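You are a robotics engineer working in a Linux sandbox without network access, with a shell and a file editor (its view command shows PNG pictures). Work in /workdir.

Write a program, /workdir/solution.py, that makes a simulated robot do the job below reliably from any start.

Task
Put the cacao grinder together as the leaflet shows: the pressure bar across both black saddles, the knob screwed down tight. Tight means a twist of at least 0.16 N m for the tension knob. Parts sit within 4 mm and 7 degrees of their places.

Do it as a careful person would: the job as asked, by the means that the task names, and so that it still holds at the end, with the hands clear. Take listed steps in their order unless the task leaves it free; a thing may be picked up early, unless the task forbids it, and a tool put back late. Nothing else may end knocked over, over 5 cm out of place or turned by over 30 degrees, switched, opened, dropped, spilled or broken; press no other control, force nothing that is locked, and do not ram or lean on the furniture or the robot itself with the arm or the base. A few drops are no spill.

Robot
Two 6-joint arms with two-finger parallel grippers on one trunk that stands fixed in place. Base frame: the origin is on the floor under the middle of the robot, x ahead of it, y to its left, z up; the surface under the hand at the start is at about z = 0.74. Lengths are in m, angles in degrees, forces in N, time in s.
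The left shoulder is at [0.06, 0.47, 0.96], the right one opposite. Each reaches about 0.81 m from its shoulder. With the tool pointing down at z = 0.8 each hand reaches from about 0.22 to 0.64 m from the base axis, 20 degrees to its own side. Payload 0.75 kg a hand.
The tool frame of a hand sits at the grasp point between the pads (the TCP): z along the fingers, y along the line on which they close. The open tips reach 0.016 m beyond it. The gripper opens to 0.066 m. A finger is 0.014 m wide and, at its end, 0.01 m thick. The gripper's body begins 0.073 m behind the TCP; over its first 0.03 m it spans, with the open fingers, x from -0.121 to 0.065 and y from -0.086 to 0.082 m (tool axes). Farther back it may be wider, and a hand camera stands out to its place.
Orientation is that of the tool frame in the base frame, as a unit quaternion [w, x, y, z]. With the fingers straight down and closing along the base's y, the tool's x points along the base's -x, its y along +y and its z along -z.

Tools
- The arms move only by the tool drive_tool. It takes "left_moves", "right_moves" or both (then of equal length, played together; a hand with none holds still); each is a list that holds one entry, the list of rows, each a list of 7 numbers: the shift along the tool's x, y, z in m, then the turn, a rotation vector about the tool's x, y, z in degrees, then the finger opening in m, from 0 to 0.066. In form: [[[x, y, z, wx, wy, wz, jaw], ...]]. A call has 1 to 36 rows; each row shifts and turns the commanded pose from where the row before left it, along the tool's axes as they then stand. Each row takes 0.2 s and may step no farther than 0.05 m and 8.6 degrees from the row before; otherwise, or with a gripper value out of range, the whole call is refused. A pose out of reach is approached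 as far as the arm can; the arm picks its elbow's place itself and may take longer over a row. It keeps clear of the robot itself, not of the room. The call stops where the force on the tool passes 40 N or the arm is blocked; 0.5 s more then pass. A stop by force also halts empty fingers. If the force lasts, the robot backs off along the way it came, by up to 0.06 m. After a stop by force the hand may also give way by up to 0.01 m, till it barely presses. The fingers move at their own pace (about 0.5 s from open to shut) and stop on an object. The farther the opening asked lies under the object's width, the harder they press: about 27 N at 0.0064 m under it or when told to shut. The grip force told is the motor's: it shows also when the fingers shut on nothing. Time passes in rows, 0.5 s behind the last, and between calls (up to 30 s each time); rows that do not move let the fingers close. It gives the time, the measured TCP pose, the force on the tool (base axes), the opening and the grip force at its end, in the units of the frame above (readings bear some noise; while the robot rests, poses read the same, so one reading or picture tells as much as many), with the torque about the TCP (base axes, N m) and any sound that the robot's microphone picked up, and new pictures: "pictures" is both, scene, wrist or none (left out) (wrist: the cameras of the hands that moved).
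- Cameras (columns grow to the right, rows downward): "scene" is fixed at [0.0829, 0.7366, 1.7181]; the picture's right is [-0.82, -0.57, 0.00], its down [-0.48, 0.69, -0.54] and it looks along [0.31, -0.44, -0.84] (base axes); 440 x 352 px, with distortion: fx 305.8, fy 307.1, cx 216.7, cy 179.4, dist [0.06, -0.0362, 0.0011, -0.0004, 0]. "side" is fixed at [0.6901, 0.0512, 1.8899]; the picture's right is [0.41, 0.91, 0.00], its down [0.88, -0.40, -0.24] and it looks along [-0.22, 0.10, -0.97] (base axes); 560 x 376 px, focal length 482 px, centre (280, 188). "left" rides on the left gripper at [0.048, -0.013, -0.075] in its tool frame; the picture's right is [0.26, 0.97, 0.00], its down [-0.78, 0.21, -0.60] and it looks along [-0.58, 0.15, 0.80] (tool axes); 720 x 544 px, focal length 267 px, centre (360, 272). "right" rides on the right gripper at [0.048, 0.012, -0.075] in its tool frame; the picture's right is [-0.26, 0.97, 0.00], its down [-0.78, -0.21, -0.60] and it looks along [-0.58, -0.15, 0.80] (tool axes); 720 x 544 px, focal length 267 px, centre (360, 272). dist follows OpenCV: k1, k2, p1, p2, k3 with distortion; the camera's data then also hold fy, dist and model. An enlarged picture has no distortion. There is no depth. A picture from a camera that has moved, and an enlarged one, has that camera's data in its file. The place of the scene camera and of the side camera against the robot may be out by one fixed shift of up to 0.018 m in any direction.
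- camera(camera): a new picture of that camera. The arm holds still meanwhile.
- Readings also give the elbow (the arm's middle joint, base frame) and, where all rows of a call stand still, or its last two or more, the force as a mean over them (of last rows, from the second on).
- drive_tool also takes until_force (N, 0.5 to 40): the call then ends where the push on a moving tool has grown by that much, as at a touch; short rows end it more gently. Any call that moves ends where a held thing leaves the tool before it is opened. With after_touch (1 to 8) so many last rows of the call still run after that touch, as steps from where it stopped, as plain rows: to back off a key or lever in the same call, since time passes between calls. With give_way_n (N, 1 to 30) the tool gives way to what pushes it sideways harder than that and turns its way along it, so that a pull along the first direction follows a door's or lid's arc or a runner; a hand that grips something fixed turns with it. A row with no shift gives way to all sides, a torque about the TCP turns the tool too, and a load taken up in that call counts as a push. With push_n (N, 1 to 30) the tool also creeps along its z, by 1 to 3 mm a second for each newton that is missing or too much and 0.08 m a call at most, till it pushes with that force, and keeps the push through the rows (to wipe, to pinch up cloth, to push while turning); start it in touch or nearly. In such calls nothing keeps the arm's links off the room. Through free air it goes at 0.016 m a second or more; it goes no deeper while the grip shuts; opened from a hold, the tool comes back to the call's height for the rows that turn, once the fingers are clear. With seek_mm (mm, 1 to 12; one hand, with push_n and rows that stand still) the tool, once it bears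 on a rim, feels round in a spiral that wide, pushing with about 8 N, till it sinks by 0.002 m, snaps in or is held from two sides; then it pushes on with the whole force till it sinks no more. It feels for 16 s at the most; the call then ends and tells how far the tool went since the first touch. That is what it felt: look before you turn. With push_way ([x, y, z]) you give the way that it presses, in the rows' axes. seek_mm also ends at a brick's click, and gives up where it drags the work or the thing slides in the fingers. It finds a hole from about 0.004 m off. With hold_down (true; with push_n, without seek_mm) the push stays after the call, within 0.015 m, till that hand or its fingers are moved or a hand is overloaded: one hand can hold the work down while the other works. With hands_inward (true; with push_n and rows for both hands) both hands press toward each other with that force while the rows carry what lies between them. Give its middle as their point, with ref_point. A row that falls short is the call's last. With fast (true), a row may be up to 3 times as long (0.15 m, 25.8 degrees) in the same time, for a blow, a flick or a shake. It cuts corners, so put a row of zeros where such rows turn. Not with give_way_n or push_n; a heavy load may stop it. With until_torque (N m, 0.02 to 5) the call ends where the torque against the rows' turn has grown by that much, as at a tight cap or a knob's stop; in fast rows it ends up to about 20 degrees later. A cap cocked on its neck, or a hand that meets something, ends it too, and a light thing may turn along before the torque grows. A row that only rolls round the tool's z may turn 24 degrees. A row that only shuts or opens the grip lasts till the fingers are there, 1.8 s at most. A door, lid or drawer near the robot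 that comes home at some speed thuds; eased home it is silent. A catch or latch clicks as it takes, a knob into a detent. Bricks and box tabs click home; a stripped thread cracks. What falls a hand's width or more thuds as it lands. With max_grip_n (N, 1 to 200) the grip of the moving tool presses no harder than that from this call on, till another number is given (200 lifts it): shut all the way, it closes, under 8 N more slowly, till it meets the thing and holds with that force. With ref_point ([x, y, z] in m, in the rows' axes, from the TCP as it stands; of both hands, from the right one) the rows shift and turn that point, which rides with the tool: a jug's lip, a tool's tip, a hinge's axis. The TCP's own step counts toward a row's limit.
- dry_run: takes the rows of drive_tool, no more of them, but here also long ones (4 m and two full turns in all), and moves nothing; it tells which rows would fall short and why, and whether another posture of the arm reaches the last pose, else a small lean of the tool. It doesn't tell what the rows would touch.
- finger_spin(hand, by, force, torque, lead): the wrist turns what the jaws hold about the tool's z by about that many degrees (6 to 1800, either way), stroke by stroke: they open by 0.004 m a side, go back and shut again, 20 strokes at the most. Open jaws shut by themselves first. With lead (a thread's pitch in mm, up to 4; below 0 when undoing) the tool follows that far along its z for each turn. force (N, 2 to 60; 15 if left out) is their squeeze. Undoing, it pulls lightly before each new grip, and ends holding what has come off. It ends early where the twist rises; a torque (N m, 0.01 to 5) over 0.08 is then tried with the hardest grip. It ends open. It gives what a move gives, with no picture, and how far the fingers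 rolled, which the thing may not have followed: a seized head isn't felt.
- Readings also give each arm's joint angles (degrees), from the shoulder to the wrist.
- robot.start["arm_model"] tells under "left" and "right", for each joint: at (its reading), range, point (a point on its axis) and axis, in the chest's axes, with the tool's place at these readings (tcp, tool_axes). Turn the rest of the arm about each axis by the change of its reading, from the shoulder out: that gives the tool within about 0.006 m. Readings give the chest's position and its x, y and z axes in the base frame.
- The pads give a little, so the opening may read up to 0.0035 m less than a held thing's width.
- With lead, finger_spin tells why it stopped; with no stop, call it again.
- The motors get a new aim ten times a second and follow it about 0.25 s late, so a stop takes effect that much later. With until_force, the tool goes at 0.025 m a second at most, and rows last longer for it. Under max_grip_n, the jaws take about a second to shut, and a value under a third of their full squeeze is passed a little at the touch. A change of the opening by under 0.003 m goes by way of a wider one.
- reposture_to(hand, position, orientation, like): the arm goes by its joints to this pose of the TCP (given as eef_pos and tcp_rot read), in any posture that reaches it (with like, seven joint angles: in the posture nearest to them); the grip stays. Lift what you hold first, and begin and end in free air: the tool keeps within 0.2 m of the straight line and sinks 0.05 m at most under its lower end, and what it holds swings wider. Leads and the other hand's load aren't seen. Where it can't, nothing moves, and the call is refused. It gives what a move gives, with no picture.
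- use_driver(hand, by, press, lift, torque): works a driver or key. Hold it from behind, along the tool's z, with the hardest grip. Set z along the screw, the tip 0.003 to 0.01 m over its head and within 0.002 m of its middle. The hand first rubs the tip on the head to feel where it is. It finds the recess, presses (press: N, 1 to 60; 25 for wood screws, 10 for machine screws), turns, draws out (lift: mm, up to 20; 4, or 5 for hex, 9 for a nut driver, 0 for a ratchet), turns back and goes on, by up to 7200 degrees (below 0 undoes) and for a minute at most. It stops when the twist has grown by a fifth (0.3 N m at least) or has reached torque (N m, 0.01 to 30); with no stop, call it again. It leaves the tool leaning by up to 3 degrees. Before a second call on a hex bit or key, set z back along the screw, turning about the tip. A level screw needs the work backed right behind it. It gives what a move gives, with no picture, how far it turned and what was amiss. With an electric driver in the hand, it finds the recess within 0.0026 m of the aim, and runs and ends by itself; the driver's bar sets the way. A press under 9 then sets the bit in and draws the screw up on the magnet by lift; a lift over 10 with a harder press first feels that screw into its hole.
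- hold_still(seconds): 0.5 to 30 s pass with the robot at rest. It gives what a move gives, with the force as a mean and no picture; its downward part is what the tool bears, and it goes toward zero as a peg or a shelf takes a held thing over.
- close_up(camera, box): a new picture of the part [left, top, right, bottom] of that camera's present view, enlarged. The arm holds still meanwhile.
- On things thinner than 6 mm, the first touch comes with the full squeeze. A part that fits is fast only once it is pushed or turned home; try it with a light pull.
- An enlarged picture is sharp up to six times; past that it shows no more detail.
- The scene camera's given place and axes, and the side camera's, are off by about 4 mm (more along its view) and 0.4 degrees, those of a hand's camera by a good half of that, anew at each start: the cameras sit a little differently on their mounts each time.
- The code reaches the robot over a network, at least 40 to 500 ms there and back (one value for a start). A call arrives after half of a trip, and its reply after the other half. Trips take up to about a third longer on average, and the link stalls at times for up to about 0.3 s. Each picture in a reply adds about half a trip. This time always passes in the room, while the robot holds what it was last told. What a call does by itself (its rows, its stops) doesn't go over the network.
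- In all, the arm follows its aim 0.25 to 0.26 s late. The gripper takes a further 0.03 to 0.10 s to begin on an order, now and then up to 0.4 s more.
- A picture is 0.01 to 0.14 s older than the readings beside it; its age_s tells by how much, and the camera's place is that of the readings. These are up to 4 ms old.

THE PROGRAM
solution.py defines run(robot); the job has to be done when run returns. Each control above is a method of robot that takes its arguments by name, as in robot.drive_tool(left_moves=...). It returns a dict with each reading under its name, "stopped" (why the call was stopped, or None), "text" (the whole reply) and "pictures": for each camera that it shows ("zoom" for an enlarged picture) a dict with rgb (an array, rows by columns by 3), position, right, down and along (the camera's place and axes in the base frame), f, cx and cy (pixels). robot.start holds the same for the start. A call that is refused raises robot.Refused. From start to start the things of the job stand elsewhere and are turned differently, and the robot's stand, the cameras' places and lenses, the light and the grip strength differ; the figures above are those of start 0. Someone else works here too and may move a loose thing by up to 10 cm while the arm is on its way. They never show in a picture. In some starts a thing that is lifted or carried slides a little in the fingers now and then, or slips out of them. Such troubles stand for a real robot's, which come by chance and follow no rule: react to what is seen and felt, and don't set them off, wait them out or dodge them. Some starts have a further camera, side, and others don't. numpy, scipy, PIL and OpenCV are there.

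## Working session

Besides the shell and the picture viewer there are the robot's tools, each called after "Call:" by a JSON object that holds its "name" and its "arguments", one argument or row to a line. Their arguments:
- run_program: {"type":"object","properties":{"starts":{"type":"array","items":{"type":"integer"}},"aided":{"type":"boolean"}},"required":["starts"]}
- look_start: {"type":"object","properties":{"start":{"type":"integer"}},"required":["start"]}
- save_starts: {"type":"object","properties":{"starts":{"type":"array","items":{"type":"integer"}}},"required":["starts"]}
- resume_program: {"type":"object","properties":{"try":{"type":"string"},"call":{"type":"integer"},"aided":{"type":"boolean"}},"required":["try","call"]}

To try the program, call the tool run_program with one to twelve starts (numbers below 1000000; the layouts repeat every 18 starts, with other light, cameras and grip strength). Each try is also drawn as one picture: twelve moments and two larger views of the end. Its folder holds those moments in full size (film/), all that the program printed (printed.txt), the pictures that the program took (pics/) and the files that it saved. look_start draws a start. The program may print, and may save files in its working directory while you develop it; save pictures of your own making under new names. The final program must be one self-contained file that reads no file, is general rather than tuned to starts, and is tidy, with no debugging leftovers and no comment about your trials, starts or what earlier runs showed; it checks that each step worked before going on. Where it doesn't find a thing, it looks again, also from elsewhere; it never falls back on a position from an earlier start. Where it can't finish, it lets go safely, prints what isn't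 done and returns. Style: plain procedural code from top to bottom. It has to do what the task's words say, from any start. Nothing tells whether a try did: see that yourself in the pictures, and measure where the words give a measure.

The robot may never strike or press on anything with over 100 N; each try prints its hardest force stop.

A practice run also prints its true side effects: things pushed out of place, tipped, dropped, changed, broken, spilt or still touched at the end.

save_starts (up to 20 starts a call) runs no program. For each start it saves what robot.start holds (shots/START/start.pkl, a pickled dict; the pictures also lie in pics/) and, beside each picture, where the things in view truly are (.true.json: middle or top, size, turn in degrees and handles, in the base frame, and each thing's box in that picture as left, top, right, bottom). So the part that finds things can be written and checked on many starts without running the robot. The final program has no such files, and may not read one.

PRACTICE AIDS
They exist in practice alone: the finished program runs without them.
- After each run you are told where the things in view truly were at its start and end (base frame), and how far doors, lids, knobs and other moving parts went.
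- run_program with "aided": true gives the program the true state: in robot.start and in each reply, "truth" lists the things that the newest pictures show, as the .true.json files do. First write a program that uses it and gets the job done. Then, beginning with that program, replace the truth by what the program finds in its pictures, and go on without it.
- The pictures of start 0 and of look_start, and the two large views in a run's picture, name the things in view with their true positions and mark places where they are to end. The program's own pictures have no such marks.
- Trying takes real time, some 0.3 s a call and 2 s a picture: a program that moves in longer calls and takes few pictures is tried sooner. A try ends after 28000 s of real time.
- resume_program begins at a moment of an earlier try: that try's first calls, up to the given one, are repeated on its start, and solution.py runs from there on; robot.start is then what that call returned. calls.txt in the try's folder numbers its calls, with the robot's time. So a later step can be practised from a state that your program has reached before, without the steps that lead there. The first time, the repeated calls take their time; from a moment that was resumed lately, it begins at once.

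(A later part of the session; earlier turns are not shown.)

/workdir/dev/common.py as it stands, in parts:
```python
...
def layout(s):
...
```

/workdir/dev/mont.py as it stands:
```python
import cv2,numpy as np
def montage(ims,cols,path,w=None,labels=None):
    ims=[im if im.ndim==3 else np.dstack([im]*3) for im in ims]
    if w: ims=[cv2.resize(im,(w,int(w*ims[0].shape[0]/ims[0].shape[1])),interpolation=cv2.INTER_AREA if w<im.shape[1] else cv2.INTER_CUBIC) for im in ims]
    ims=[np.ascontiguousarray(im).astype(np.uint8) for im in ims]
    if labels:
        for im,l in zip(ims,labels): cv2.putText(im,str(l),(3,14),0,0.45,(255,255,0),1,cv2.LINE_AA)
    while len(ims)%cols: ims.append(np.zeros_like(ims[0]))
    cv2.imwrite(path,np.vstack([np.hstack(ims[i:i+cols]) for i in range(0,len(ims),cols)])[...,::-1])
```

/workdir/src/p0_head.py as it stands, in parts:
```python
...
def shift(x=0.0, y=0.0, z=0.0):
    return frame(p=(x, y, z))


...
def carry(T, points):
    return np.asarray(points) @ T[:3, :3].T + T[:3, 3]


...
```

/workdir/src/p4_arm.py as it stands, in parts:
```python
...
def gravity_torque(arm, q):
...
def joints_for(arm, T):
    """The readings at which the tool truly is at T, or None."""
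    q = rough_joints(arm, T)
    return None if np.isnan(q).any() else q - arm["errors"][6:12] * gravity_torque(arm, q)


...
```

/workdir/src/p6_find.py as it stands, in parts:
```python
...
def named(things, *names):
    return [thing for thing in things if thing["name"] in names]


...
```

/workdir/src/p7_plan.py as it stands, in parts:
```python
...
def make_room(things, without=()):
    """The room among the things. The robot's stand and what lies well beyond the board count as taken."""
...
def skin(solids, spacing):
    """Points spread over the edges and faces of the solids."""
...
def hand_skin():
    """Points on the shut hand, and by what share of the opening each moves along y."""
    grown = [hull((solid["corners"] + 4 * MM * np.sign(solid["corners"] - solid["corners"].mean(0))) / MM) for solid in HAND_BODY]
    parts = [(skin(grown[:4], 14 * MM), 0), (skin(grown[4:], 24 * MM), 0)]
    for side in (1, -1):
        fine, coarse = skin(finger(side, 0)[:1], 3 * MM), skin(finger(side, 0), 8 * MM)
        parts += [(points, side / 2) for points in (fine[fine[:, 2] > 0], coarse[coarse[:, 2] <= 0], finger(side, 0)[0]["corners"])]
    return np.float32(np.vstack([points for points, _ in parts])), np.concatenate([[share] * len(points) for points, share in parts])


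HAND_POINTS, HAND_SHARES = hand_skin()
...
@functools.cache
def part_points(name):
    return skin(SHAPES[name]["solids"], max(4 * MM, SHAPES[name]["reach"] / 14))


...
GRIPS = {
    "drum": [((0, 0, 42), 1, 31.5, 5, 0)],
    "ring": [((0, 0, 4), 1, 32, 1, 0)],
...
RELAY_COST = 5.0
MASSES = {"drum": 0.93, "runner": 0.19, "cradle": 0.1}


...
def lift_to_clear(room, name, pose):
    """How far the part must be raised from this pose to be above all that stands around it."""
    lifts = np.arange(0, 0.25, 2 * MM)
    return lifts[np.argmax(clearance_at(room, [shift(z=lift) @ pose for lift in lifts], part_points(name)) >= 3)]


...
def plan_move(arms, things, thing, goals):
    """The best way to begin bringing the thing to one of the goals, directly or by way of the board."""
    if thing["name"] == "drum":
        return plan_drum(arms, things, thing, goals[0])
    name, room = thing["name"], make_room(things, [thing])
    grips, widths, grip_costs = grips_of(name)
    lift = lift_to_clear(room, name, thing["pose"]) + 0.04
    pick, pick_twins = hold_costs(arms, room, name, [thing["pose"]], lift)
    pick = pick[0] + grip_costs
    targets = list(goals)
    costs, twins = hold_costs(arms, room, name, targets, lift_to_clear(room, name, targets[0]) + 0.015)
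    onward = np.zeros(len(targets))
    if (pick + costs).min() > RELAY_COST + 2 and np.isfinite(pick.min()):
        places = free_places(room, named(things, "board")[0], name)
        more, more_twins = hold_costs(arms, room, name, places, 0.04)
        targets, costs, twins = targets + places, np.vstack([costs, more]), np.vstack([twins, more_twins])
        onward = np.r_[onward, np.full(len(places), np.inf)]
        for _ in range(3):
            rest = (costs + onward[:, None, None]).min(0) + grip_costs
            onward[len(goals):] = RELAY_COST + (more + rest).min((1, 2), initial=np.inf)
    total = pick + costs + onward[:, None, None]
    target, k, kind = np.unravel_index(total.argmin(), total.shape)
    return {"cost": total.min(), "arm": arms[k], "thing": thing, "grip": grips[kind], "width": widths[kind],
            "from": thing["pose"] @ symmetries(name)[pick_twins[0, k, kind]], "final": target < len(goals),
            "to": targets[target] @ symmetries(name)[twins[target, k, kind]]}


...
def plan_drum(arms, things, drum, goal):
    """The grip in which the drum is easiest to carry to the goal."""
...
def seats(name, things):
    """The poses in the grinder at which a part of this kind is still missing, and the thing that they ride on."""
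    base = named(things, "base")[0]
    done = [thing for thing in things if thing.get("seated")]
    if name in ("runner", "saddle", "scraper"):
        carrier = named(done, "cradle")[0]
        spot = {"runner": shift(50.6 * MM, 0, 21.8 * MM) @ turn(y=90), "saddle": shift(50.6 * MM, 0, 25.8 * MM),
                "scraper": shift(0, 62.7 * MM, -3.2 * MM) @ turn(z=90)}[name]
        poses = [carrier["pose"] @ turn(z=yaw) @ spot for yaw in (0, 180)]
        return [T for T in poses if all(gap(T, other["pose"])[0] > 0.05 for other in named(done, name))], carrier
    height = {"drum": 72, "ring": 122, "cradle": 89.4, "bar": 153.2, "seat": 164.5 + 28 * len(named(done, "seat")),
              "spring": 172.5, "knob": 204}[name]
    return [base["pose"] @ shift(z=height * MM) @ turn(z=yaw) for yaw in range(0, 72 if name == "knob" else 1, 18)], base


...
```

View /workdir/pics/a.png

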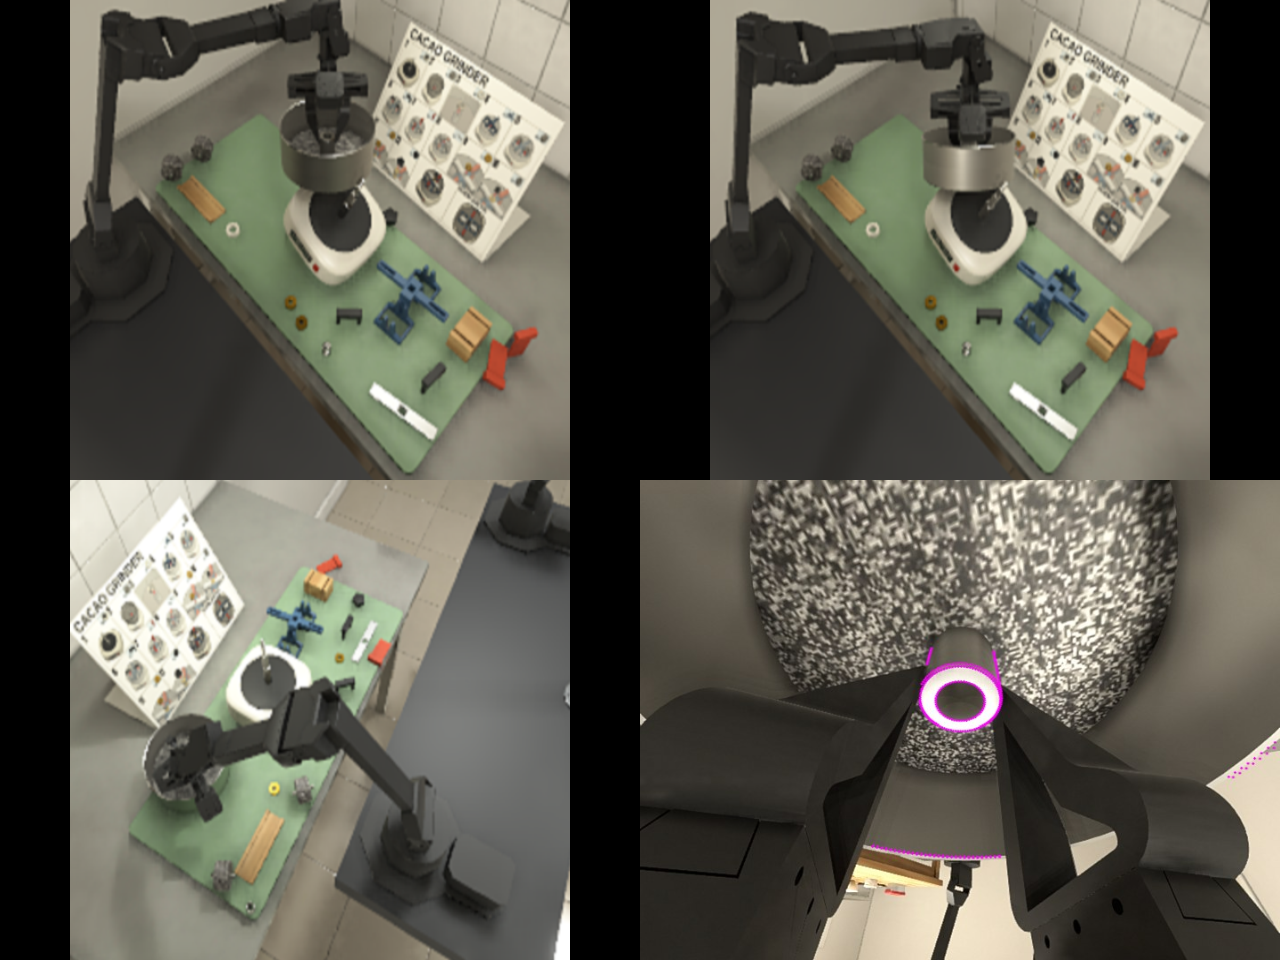

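```bash
cd /workdir; python3 - <<'EOF'
import re
p='src/p7_plan.py'; s=open(p).read()
s=s.replace('''def part_points(name):
    return skin(SHAPES[name]["solids"], max(4 * MM, SHAPES[name]["reach"] / 14))''','''def part_points(name):
    """Points on the part with its holes filled."""
    return skin([{**solid, "hole": None} for solid in SHAPES[name]["solids"]], max(4 * MM, SHAPES[name]["reach"] / 14))''')
open(p,'w').write(s)
EOF
cd dev; cat g3.py; python3 - <<'EOF'
from common import *
for s in (12,13):
    arms,things=layout(s); d=named(things,'drum')[0]; g=seats('drum',things)[0][0]
    print(len(part_points('drum')),lift_to_clear(make_room(things,[d]),'drum',g))
EOF
timeout 500 python3 g3.py $(seq 0 17)
```

```text
from common import *
def tilt(T): return round(np.degrees(np.arccos(min(1,-T[2,2]))))*(1 if T[2,0]>0 else -1)
for s in map(int,sys.argv[1:]):
    arms,things=layout(s); t0=time.time(); d=named(things,'drum')[0]; g=seats('drum',things)[0]
    p=plan_move(arms,things,d,g)
    if not np.isfinite(p['cost']): print(s,'FAIL'); continue
    path,_=heavy_route(p['arm'],make_room(things,[d]),p['from'],g[0],inv(p['grip']))
    print(s,round(time.time()-t0,1),round(p['cost'],1),tilt(p['grip']),path[0].round(),path[21].round(),path[-1].round(),np.abs(np.diff(path,axis=0)).max().round())
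2628 0.14
2628 0.14
0 6.5 2.8 30 [-20.  35.  96.  40.  35. 107.] [-23.  37.  46.  30. 100.  94.] [  6.  38.  44.  29. 110.  78.] 6.0
1 6.9 2.6 30 [ -9.  32. 102.  42.  39.  86.] [-11.  33.  51.  27. 106.  73.] [ 23.  43.  34.  28. 101.  97.] 6.0
2 7.3 2.4 30 [-8. 35. 96. 44. 37. 99.] [-11.  37.  45.  33. 102.  87.] [ 16.  38.  42.  33. 103.  87.] 5.0
3 7.0 1.9 -15 [  4.  29. 101.  19.  51. -92.] [  4.  13.  78.  14.  88. -80.] [ 33.  25.  59.  10.  88. -49.] 4.0
4 6.9 2.5 30 [ -8.  35.  97.  33.  31. 102.] [-11.  36.  47.  24.  97.  89.] [ 19.  37.  45.  23. 103.  80.] 6.0
5 6.9 2.5 30 [ -6.  31. 105.  44.  37.  92.] [ -8.  32.  54.  28. 106.  78.] [18. 36. 47. 29. 99. 96.] 6.0
6 7.1 2.3 30 [   2.   27.  112.  -50.   26. -102.] [   2.    6.   93.  -23.   60. -136.] [  34.   17.   77.  -30.   78. -107.] 3.0
7 FAIL
8 6.2 3.6 30 [-24.  34.  97.  34.  28. 117.] [-29.  36.  46.  28.  96.  97.] [  8.  36.  45.  25. 111.  70.] 7.0
9 7.0 2.3 30 [-1. 36. 95. 39. 40. 90.] [ -2.  38.  44.  28. 103.  83.] [22. 40. 39. 28. 98. 94.] 5.0
10 6.7 3.0 30 [ -1.  31. 104.  44.  30. 102.] [-5. 32. 53. 30. 99. 85.] [ 28.  44.  32.  29.  94. 111.] 7.0
11 6.7 2.7 -30 [ -5.  27. 109.  49.  37. -94.] [ -5.   8.  89.  29.  69. -64.] [ 39.  21.  71.  10.  61. -15.] 5.0
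12 5.5 4.3 30 [-13.  36.  94.  31.  29. 126.] [-19.  37.  44.  28.  96. 102.] [  9.  39.  41.  27. 114.  71.] 10.0
13 8.5 1.7 -15 [  -8.   31.   98.   12.   66. -147.] [  -8.   16.   74.   11.  104. -141.] [  20.   25.   60.   16.  103. -112.] 3.0
14 5.2 3.2 30 [-17.  39.  91.  32.  29. 127.] [-23.  41.  40.  31.  96. 100.] [ 10.  42.  36.  32. 102.  93.] 12.0
15 7.1 2.5 30 [-12.  31. 105.  43.  36.  87.] [-13.  32.  55.  26. 103.  73.] [19. 36. 48. 27. 97. 89.] 6.0
16 6.2 2.5 30 [-14.  39.  88.  36.  42.  94.] [-16.  42.  36.  28. 103.  88.] [ 12.  44.  33.  28. 104.  91.] 5.0
17 6.7 2.4 30 [-1. 34. 99. 43. 37. 97.] [ -3.  35.  49.  29. 103.  85.] [ 23.  41.  39.  30.  99. 101.] 6.0
```

Call:
{"name": "run_program", "arguments": {
  "starts": [12,13],
  "aided": true
}}

```text
start 12: the program ran to its end; ended at 86 s after 38 calls; force stops 0; side effects: mill drum is still touched; picture: runs/017_start12/film.png
truly, at the start (base frame, m): grinder base middle [0.511, 0.306, 0.858], turned -91.0 degrees; grinder drum middle [0.598, 0.547, 0.79], turned 2.0 degrees; thrust ring middle [0.36, 0.3, 0.758], turned 151.0 degrees; runner cradle middle [0.543, 0.107, 0.783], turned 94.0 degrees; stone runner middle [0.324, 0.471, 0.78], turned -136.0 degrees; runner saddle middle [0.344, 0.192, 0.773], turned 40.0 degrees; drum scraper middle [0.3, 0.047, 0.759], turned 176.0 degrees; spring seat middle [0.393, 0.492, 0.758], turned 139.0 degrees; stone runner middle [0.401, 0.696, 0.78], turned -154.0 degrees; runner saddle middle [0.411, 0.033, 0.773], turned -91.0 degrees; drum scraper middle [0.566, -0.163, 0.745], turned -37.0 degrees; spring seat middle [0.395, 0.116, 0.758], turned 1.0 degrees; pressure bar middle [0.351, 0.039, 0.759],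 turned -91.0 degrees; pressure spring middle [0.322, 0.715, 0.764], turned 88.0 degrees; tension knob middle [0.419, -0.067, 0.766], turned -27.0 degrees; scraper holder middle [0.549, -0.055, 0.774], turned -91.0 degrees
truly, at the end (base frame, m): grinder base middle [0.512, 0.306, 0.858], turned -91.0 degrees; grinder drum middle [0.513, 0.305, 0.864], turned -115.0 degrees; thrust ring middle [0.36, 0.3, 0.758], turned 151.0 degrees; runner cradle middle [0.543, 0.107, 0.783], turned 94.0 degrees; stone runner middle [0.324, 0.471, 0.78], turned -136.0 degrees; runner saddle middle [0.344, 0.192, 0.773], turned 40.0 degrees; drum scraper middle [0.3, 0.047, 0.759], turned 176.0 degrees; spring seat middle [0.393, 0.492, 0.758], turned 139.0 degrees; stone runner middle [0.401, 0.696, 0.78], turned -154.0 degrees; runner saddle middle [0.411, 0.033, 0.773], turned -91.0 degrees; drum scraper middle [0.566, -0.163, 0.745], turned -37.0 degrees; spring seat middle [0.395, 0.116, 0.758], turned 1.0 degrees; pressure bar middle [0.351, 0.039, 0.759], turned -91.0 degrees; pressure spring middle [0.322, 0.715, 0.764], turned 88.0 degrees; tension knob middle [0.419, -0.067, 0.766], turned -27.0 degrees; green cutting board middle [0.472, 0.306, 0.747], turned -91.0 degrees

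start 13: the program ran to its end; ended at 61 s after 33 calls; force stops 0; side effects: mill base is still touched; mill drum is still touched; picture: runs/017_start13/film.png
truly, at the start (base frame, m): grinder base middle [0.467, 0.265, 0.858], turned -90.0 degrees; grinder drum middle [0.451, 0.489, 0.79], turned 175.0 degrees; thrust ring middle [0.315, 0.441, 0.758], turned 176.0 degrees; runner cradle middle [0.479, 0.033, 0.783], turned -177.0 degrees; stone runner middle [0.301, 0.671, 0.78], turned 49.0 degrees; runner saddle middle [0.361, 0.099, 0.773], turned -46.0 degrees; drum scraper middle [0.519, -0.162, 0.757], turned -64.0 degrees; spring seat middle [0.288, 0.167, 0.758], turned 176.0 degrees; stone runner middle [0.393, 0.667, 0.78], turned 39.0 degrees; runner saddle middle [0.395, -0.093, 0.773], turned -6.0 degrees; drum scraper middle [0.569, -0.177, 0.779], turned 150.0 degrees; spring seat middle [0.299, 0.215, 0.758], turned -159.0 degrees; pressure bar middle [0.316, -0.084, 0.759], turned -78.0 degrees; pressure spring middle [0.288, 0.091, 0.764], turned 125.0 degrees; tension knob middle [0.604, 0.192, 0.766], turned -9.0 degrees; green cutting board middle [0.427, 0.265, 0.747], turned -90.0 degrees
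truly, at the end (base frame, m): grinder base middle [0.467, 0.265, 0.858], turned -90.0 degrees; grinder drum middle [0.468, 0.265, 0.87], turned 175.0 degrees; thrust ring middle [0.315, 0.441, 0.758], turned 176.0 degrees; runner cradle middle [0.479, 0.033, 0.783], turned -177.0 degrees; stone runner middle [0.301, 0.671, 0.78], turned 49.0 degrees; runner saddle middle [0.361, 0.099, 0.773], turned -46.0 degrees; drum scraper middle [0.519, -0.162, 0.757], turned -64.0 degrees; spring seat middle [0.288, 0.167, 0.758], turned 176.0 degrees; stone runner middle [0.393, 0.667, 0.78], turned 39.0 degrees; runner saddle middle [0.395, -0.093, 0.773], turned -6.0 degrees; drum scraper middle [0.569, -0.177, 0.779], turned 150.0 degrees; spring seat middle [0.299, 0.215, 0.758], turned -159.0 degrees; pressure bar middle [0.316, -0.084, 0.759], turned -78.0 degrees; pressure spring middle [0.288, 0.091, 0.764], turned 125.0 degrees; tension knob middle [0.604, 0.192, 0.766], turned -9.0 degrees; green cutting board middle [0.427, 0.265, 0.747], turned -90.0 degrees
```

```bash
cd /workdir; for d in $(ls -d runs/017*); do echo == $d; sed -n '/pick None/,$p' $d/log.txt | cut -c1-170 ; done
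```

```text
== runs/017_start12
[11 29] pick None
[14 41]   refit drum [-0.   0.2 -1.2] [-0.3  0.6 -0. ] 0.73
[14 41]   hold change (tool axes) [-0.7  0.1  1. ] [-0.3  0.6 -0.1] True
[15 44]    vert z 1018.1 [ 0.9 -0.  -7.3] F [33.2, -5.0, -5.9] w 31.4 lag [-0.  -4.8 -0.8  0.9  0.4  0. ]
[18 49]   settle [ 0.6  0.1 -7.3] -> [ 0.1 -0.1 -0.8] [-0.1  0.2 -0.9] 3
[19 50]    vert z 1008.2 [ 0.2  0.2 -0.5] F [26.9, -3.7, -6.9] w 31.4 lag [ 0.1 -4.5 -0.4  0.7 -0.   0. ]
[20 52]    vert z 998.8 [ 0.6 -0.   1.2] F [24.6, -3.6, -7.2] w 31.4 lag [ 0.  -4.4 -0.1  0.8 -0.1 -0.1]
[21 54]    vert z 991.0 [1.4 0.5 0.4] F [6.1, -0.2, -10.1] w 31.2 lag [ 0.  -3.  -0.3  1.   0.2 -0.2]
[22 56]    vert z 982.5 [0.6 0.1 1.9] F [5.2, 0.0, -10.1] w 31.2 lag [ 0.1 -2.8 -0.3  0.7  0.   0. ]
[23 58]    vert z 975.4 [ 0.9 -0.2  3.5] F [11.3, -1.3, -7.2] w 31.2 lag [ 0.  -2.7 -0.2  0.7  0.1 -0.2]
[24 60]    vert z 969.9 [1.4 0.1 2. ] F [2.1, -0.5, -5.9] w 31.2 lag [ 0.  -1.3 -0.3  0.9  0.3 -0.4]
[25 61]    vert z 962.8 [ 0.7 -0.   2.8] F [-0.2, 0.2, -4.1] w 31.2 lag [ 0.  -1.4  0.   0.8 -0.2 -0.3]
[26 64]    vert z 956.6 [0.2 0.2 1.8] F [-2.0, 1.3, -5.4] w 31.2 lag [ 0.  -1.4 -0.2  1.  -0.2 -0.4]
[27 66]    vert z 949.4 [0.  0.2 2.6] F [-1.7, 0.8, -6.4] w 31.2 lag [ 0.  -1.4 -0.1  1.  -0.3 -0.1]
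[28 68]    vert z 943.1 [0.2 0.4 1. ] F [-4.3, 2.2, -6.7] w 31.1 lag [ 0.  -1.6 -0.2  1.  -0.2 -0.1]
[29 71]    vert z 935.1 [0.3 0.4 1.6] F [0.2, -0.7, -5.3] w 31.1 lag [ 0.1 -1.3 -0.5  1.   0.1 -0.1]
[30 73]    vert z 927.7 [0.2 0.1 1.5] F [0.0, -0.1, -5.0] w 31.1 lag [ 0.  -1.2 -0.6  0.9  0.2 -0.3]
[31 74]    vert z 920.2 [-0.   0.6  2.2] F [-0.6, 1.4, -5.3] w 31.1 lag [ 0.1 -1.3 -0.4  1.  -0.1 -0.3]
[32 76]    vert z 913.4 [-0.2  0.4  1.9] F [-1.1, 0.1, -4.5] w 31.1 lag [ 0.  -1.5 -0.1  1.  -0.4 -0.3]
[33 78]    vert z 906.3 [-0.4  0.5  1.7] F [-0.8, 1.0, -5.5] w 31.1 lag [ 0.  -1.3 -0.5  1.  -0.  -0.1]
[34 79]    vert z 899.0 [-0.4  0.4  2.4] F [-0.2, -0.7, -5.1] w 31.1 lag [ 0.  -1.2 -0.5  1.  -0.1 -0.1]
[35 81]    vert z 892.3 [-0.4  0.4  2.8] F [-0.2, 1.1, -4.7] w 31.1 lag [ 0.  -1.2 -0.4  1.  -0.2 -0.3]
[36 82]    vert z 886.1 [-0.5  0.3  2.4] F [-0.5, 1.1, -4.5] w 31.1 lag [-0.  -1.2 -0.5  1.1 -0.  -0.2]
[37 84]    vert z 879.5 [-0.3  0.1  2.7] F [-3.4, 0.4, -6.5] w 31.1 lag [-0.1 -1.2 -0.4  1.1 -0.1 -0.3]
[38 85]    vert z 877.1 [-0.4  0.1  4.1] F [-1.0, 0.7, -2.9] w 31.1 lag [-0.  -1.1 -0.3  1.1 -0.3 -0.4]
[38 85] put stuck 4.2 stuck 4.2
== runs/017_start13
[7 22] pick None
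[9 31]   refit drum [0.3 0.4 0.2] [0.2 0.3 0. ] 0.76
[9 31]   hold change (tool axes) [ 0.5 -0.1 -0.3] [ 0.3 -0.  -0.1] True
[10 33]    vert z 1020.5 [ 0.8  0.3 -3. ] F [14.4, -4.2, -5.6] w 31.5 lag [ 0.1 -2.7 -0.8  0.5  0.2 -0.1]
[16 39]   settle [ 0.7  0.2 -3. ] -> [ 0.5  0.2 -2.1] [0.3 0.4 1.9] 6
[17 41]    vert z 1009.4 [ 0.7 -1.  -1.3] F [9.4, -3.5, -7.6] w 31.5 lag [-0.1 -3.  -0.2  0.5 -0.3  0. ]
[18 43]    vert z 999.1 [ 1.6  1.8 -1.8] F [2.7, -1.0, -6.4] w 31.5 lag [ 0.2 -1.4 -0.6  0.7  0.   0.1]
[19 45]    vert z 988.3 [ 0.3 -0.8 -0.3] F [-2.5, 1.8, -7.6] w 31.5 lag [-0.  -1.2 -0.6  0.5  0.1 -0.1]
[20 47]    vert z 979.0 [ 0.7 -0.1  0.1] F [1.0, -0.5, -5.2] w 31.5 lag [ 0.  -1.1 -0.6  0.6  0.1 -0.1]
[21 48]    vert z 970.1 [0.6 0.3 0.5] F [1.9, -1.2, -5.9] w 31.5 lag [ 0.  -1.1 -0.7  0.6  0.1 -0.2]
[22 49]    vert z 961.6 [-0.5  1.4  3.5] F [5.2, -0.7, 0.2] w 31.5 lag [ 0.1 -0.9 -0.4  0.6 -0.7 -0.3]
[23 50]    vert z 956.1 [-0.7  1.5  0.4] F [0.0, 0.0, -4.9] w 31.5 lag [ 0.1 -0.9 -0.9  0.6 -0.  -0.1]
[24 51]    vert z 947.5 [-0.8  1.5  0.1] F [1.0, -0.6, -5.2] w 31.5 lag [ 0.1 -1.1 -0.7  0.6 -0.3  0. ]
[25 52]    vert z 938.6 [-0.7  1.2  0.3] F [-2.4, 0.7, -3.9] w 31.5 lag [ 0.1 -1.2 -0.6  0.5 -0.4 -0.1]
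[26 53]    vert z 929.9 [-1.1  0.9  1.1] F [1.2, 1.5, -5.0] w 31.5 lag [ 0.1 -1.1 -0.5  0.5 -0.6 -0.2]
[27 54]    vert z 922.0 [-1.5  1.   1. ] F [-0.7, 0.2, -3.4] w 31.5 lag [ 0.1 -0.9 -0.8  0.5 -0.3 -0.2]
[28 55]    vert z 914.0 [-1.6  0.7  2. ] F [-0.1, 0.9, -4.7] w 31.5 lag [-0.  -1.  -0.5  0.6 -0.7 -0.4]
[29 56]    vert z 907.0 [-1.7  0.7  3.1] F [-1.5, 0.5, -4.6] w 31.5 lag [-0.  -1.  -0.3  0.7 -0.9 -0.4]
[30 57]    vert z 901.1 [-2.   1.1  2.1] F [1.3, 0.2, -4.8] w 31.7 lag [-0.  -0.8 -0.7  0.7 -0.5 -0.2]
[31 58]    vert z 894.1 [-1.9  1.1  1.6] F [-0.8, 2.1, -2.6] w 31.7 lag [-0.  -0.9 -0.7  0.7 -0.5 -0.3]
[32 60]    vert z 886.7 [-1.8  0.8  2.1] F [-1.2, 1.2, -3.0] w 31.7 lag [-0.1 -1.  -0.5  1.  -0.7 -0.4]
[33 60]    vert z 879.8 [-1.5  0.8  7.5] F [2.2, 1.6, 12.7] w 31.6 lag [ 0.1 -0.5 -0.2  0.6 -1.3 -0.6]
[33 60] put stuck 7.8 stuck 7.8
```

```bash
cd /workdir/dev; python3 - <<'EOF'
from common import *
for s,dz in ((12,0.004),(13,0.0075)):
    arms,things=layout(s); d=named(things,'drum')[0]; g=seats('drum',things)[0]
    p=plan_move(arms,things,d,g); T=shift(z=dz)@p['to']@p['grip']
    b=named(things,'base')[0]
    print(s,carry(inv(T)@b['pose'],[0,0,0.208])*1000, arms[0].get('eye'))
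EOF
ls ../runs | head -40 | tr '\n' ' '
```

```text
12 [ 48.4     0.    -66.542] None
13 [-18.988   0.    -72.153] None
002_start0 003_start0 003_start1 003_start2 004_start0 005_start12 005_start2 006_start3 007_start8 008_start0 008_start1 008_start10 008_start3 008_start5 008_start7 009_start11 009_start12 009_start13 009_start14 009_start15 009_start16 009_start17 009_start2 009_start4 009_start6 009_start8 009_start9 010_start12 011_start12 012_start12 013_start13 014_start13 015_start13 016_start12 016_start13 017_start12 017_start13 
```

View /workdir/pics/side0.png

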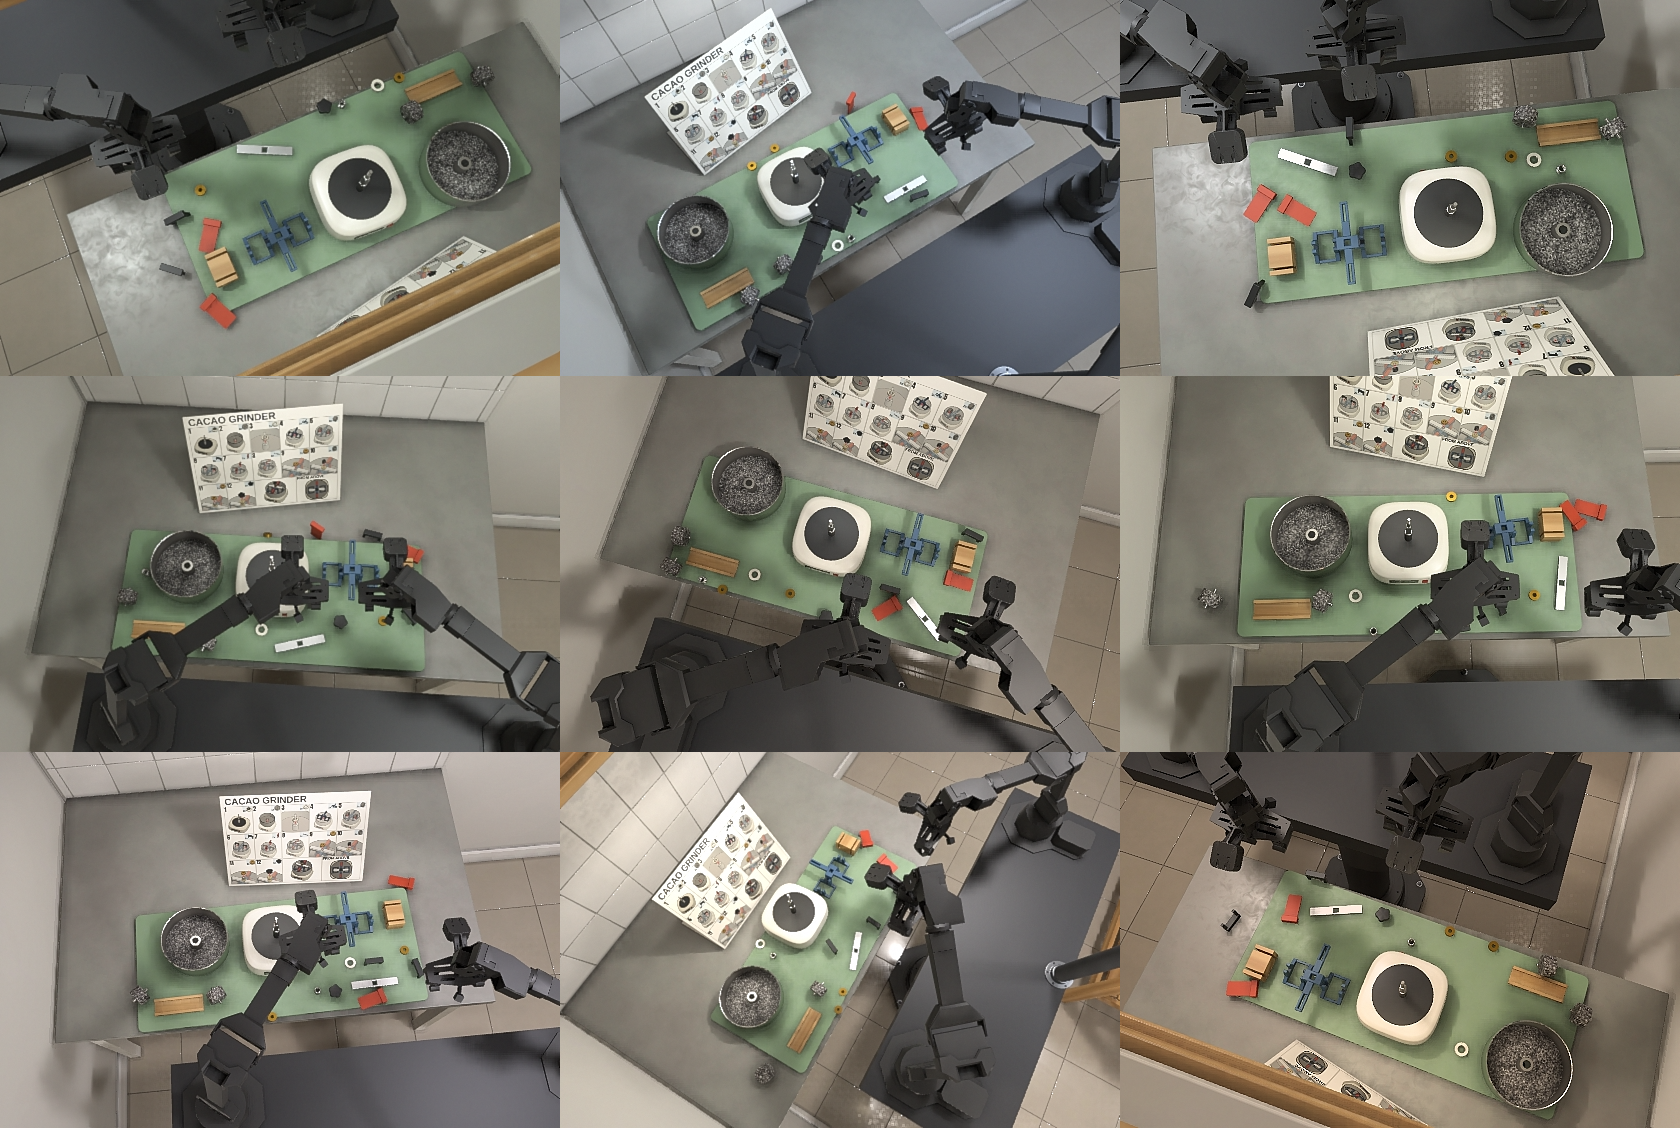

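```bash
cd /workdir; python3 - <<'EOF'
p='src/p7_plan.py'; s=open(p).read()
s=s.replace('''    parts = [(skin(grown[:4], 14 * MM), 0), (skin(grown[4:], 24 * MM), 0)]
''','''    palm = skin(grown[:2], 6 * MM)
    palm = palm[(palm[:, 2] > -0.072) & (np.abs(palm[:, 1]) < 0.04)]
    parts = [(palm, 0), (skin(grown[:4], 14 * MM), 0), (skin(grown[4:], 24 * MM), 0)]
''')
s=s.replace('''    "drum": [((0, 0, 42), 1, 31.5, 5, 0)],''','''    "drum": [((0, 0, 43), 1, 31.5, 5, 0)],''')
s=s.replace('''MASSES = {"drum": 0.93, "runner": 0.19, "cradle": 0.1}''','''MASSES = {"drum": 0.93, "runner": 0.19, "cradle": 0.1}
LET_GO_ABOVE = {"drum": 4 * MM, "ring": 6 * MM}  # where the shaft's tip would meet the palm''')
s=s.replace('''    if thing["name"] == "drum":
        return plan_drum(arms, things, thing, goals[0])
''','''    goals = [shift(z=LET_GO_ABOVE.get(thing["name"], 0)) @ goal for goal in goals]
    if thing["name"] == "drum":
        return plan_drum(arms, things, thing, goals[0])
''')
s=s.replace('''{"drum": 72, "ring": 122,''','''{"drum": 73, "ring": 123,''')
open(p,'w').write(s)
EOF
cd dev; cat > g3.py <<'EOF'
from common import *
def tilt(T): return round(np.degrees(np.arccos(min(1,-T[2,2]))))*(1 if T[2,0]>0 else -1)
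print(len(HAND_POINTS))
for s in map(int,sys.argv[1:]):
    arms,things=layout(s); t0=time.time(); d=named(things,'drum')[0]; g=seats('drum',things)[0]
    p=plan_move(arms,things,d,g); b=named(things,'base')[0]
    rs=[round(norm((x['pose'][:3,3]-SHOULDER*[1,k,1])[:2]),3) for x,k in((d,1),(b,1),(b,-1))]
    if not np.isfinite(p['cost']): print(s,'FAIL',rs); continue
    a={**p['arm'],'load':.93}; Q=np.array([joints_for(a,shift(z=h)@p['to']@p['grip']) for h in np.linspace(0.156,0,14)])
    print(s,rs,round(p['cost'],1),tilt(p['grip']),(carry(inv(p['to']@p['grip'])@b['pose'],[0,0,0.208])*1000).round(),(Q[:,1]-Q[0,1]).round(1),round(gravity_torque(a,Q[3])[1],1))
EOF
timeout 500 python3 g3.py $(seq 0 17)
```

```text
1057
0 [np.float64(0.528), np.float64(0.496), np.float64(0.918)] 3.9 -30 [-41.  -0. -65.] [ 0.  -0.6 -0.9 -1.1 -1.2 -1.1 -0.9 -0.6 -0.2  0.3  0.9  1.6  2.3  3.1] 12.0
1 [np.float64(0.491), np.float64(0.557), np.float64(0.785)] 3.8 -30 [-41.  -0. -65.] [ 0.  -1.2 -2.  -2.5 -2.8 -2.9 -2.9 -2.7 -2.4 -2.1 -1.6 -1.  -0.3  0.4] 13.0
2 [np.float64(0.525), np.float64(0.529), np.float64(0.826)] 3.5 -30 [-41.   0. -65.] [ 0.  -0.6 -1.  -1.3 -1.3 -1.3 -1.1 -0.8 -0.4  0.1  0.7  1.3  2.   2.8] 12.4
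3 [np.float64(0.441), np.float64(0.519), np.float64(0.745)] 3.2 -30 [-41.  -0. -65.] [0.  0.2 0.4 0.8 1.2 1.7 2.3 3.  3.7 4.5 5.4 6.4 7.4 8.4] 11.1
4 [np.float64(0.531), np.float64(0.512), np.float64(0.833)] 3.6 -30 [-41.  -0. -65.] [ 0.  -0.6 -0.9 -1.1 -1.2 -1.1 -0.9 -0.5 -0.1  0.3  0.9  1.6  2.3  3.1] 12.3
5 [np.float64(0.485), np.float64(0.531), np.float64(0.827)] 3.7 -30 [-41.  -0. -65.] [ 0.  -0.4 -0.7 -0.8 -0.7 -0.6 -0.3  0.   0.5  1.   1.6  2.3  3.1  3.9] 12.3
6 [np.float64(0.476), np.float64(0.489), np.float64(0.89)] 3.7 -30 [-41.  -0. -65.] [ 0.  -0.2 -0.3 -0.3 -0.1  0.2  0.5  0.9  1.5  2.1  2.8  3.5  4.3  5.2] 11.6
7 FAIL [np.float64(0.544), np.float64(0.618), np.float64(0.91)]
8 [np.float64(0.539), np.float64(0.481), np.float64(0.916)] 5.4 -30 [-41.  -0. -65.] [ 0.  -0.6 -1.  -1.2 -1.2 -1.2 -1.  -0.7 -0.3  0.2  0.8  1.5  2.2  3. ] 11.9
9 [np.float64(0.513), np.float64(0.542), np.float64(0.794)] 3.4 -30 [-41.  -0. -65.] [ 0.  -0.9 -1.4 -1.8 -1.9 -1.9 -1.8 -1.6 -1.2 -0.8 -0.3  0.3  1.   1.8] 12.9
10 [np.float64(0.504), np.float64(0.581), np.float64(0.741)] 4.5 -30 [-41.  -0. -65.] [ 0.  -1.6 -2.5 -3.1 -3.5 -3.7 -3.7 -3.6 -3.3 -2.9 -2.5 -1.9 -1.3 -0.6] 13.5
11 [np.float64(0.461), np.float64(0.563), np.float64(0.697)] 3.7 -30 [-41.  -0. -65.] [0.  0.1 0.3 0.6 1.  1.4 2.  2.6 3.3 4.  4.9 5.7 6.7 7.7] 12.0
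12 [np.float64(0.551), np.float64(0.488), np.float64(0.901)] 5.6 -30 [-41.  -0. -65.] [ 0.  -0.7 -1.2 -1.5 -1.6 -1.6 -1.4 -1.1 -0.8 -0.3  0.2  0.9  1.6  2.3] 12.0
13 [np.float64(0.395), np.float64(0.458), np.float64(0.84)] 3.1 -30 [-41.   0. -65.] [0.  0.2 0.4 0.7 1.2 1.7 2.3 2.9 3.6 4.4 5.3 6.2 7.2 8.3] 10.4
14 [np.float64(0.561), np.float64(0.549), np.float64(0.888)] 4.3 -30 [-41.   0. -65.] [ 0.  -1.1 -1.8 -2.2 -2.4 -2.4 -2.4 -2.1 -1.8 -1.4 -0.9 -0.3  0.4  1.2] 12.9
15 [np.float64(0.479), np.float64(0.52), np.float64(0.816)] 3.6 -30 [-41.  -0. -65.] [ 0.  -0.4 -0.7 -0.8 -0.7 -0.6 -0.3  0.   0.5  1.   1.6  2.3  3.   3.9] 12.3
16 [np.float64(0.543), np.float64(0.55), np.float64(0.89)] 3.8 -30 [-41.   0. -65.] [ 0.  -0.7 -1.2 -1.5 -1.6 -1.6 -1.4 -1.1 -0.8 -0.3  0.3  0.9  1.6  2.4] 12.8
17 [np.float64(0.506), np.float64(0.55), np.float64(0.778)] 3.6 -30 [-41.   0. -65.] [ 0.  -0.7 -1.2 -1.5 -1.6 -1.6 -1.4 -1.1 -0.7 -0.3  0.3  0.9  1.6  2.4] 12.9
```

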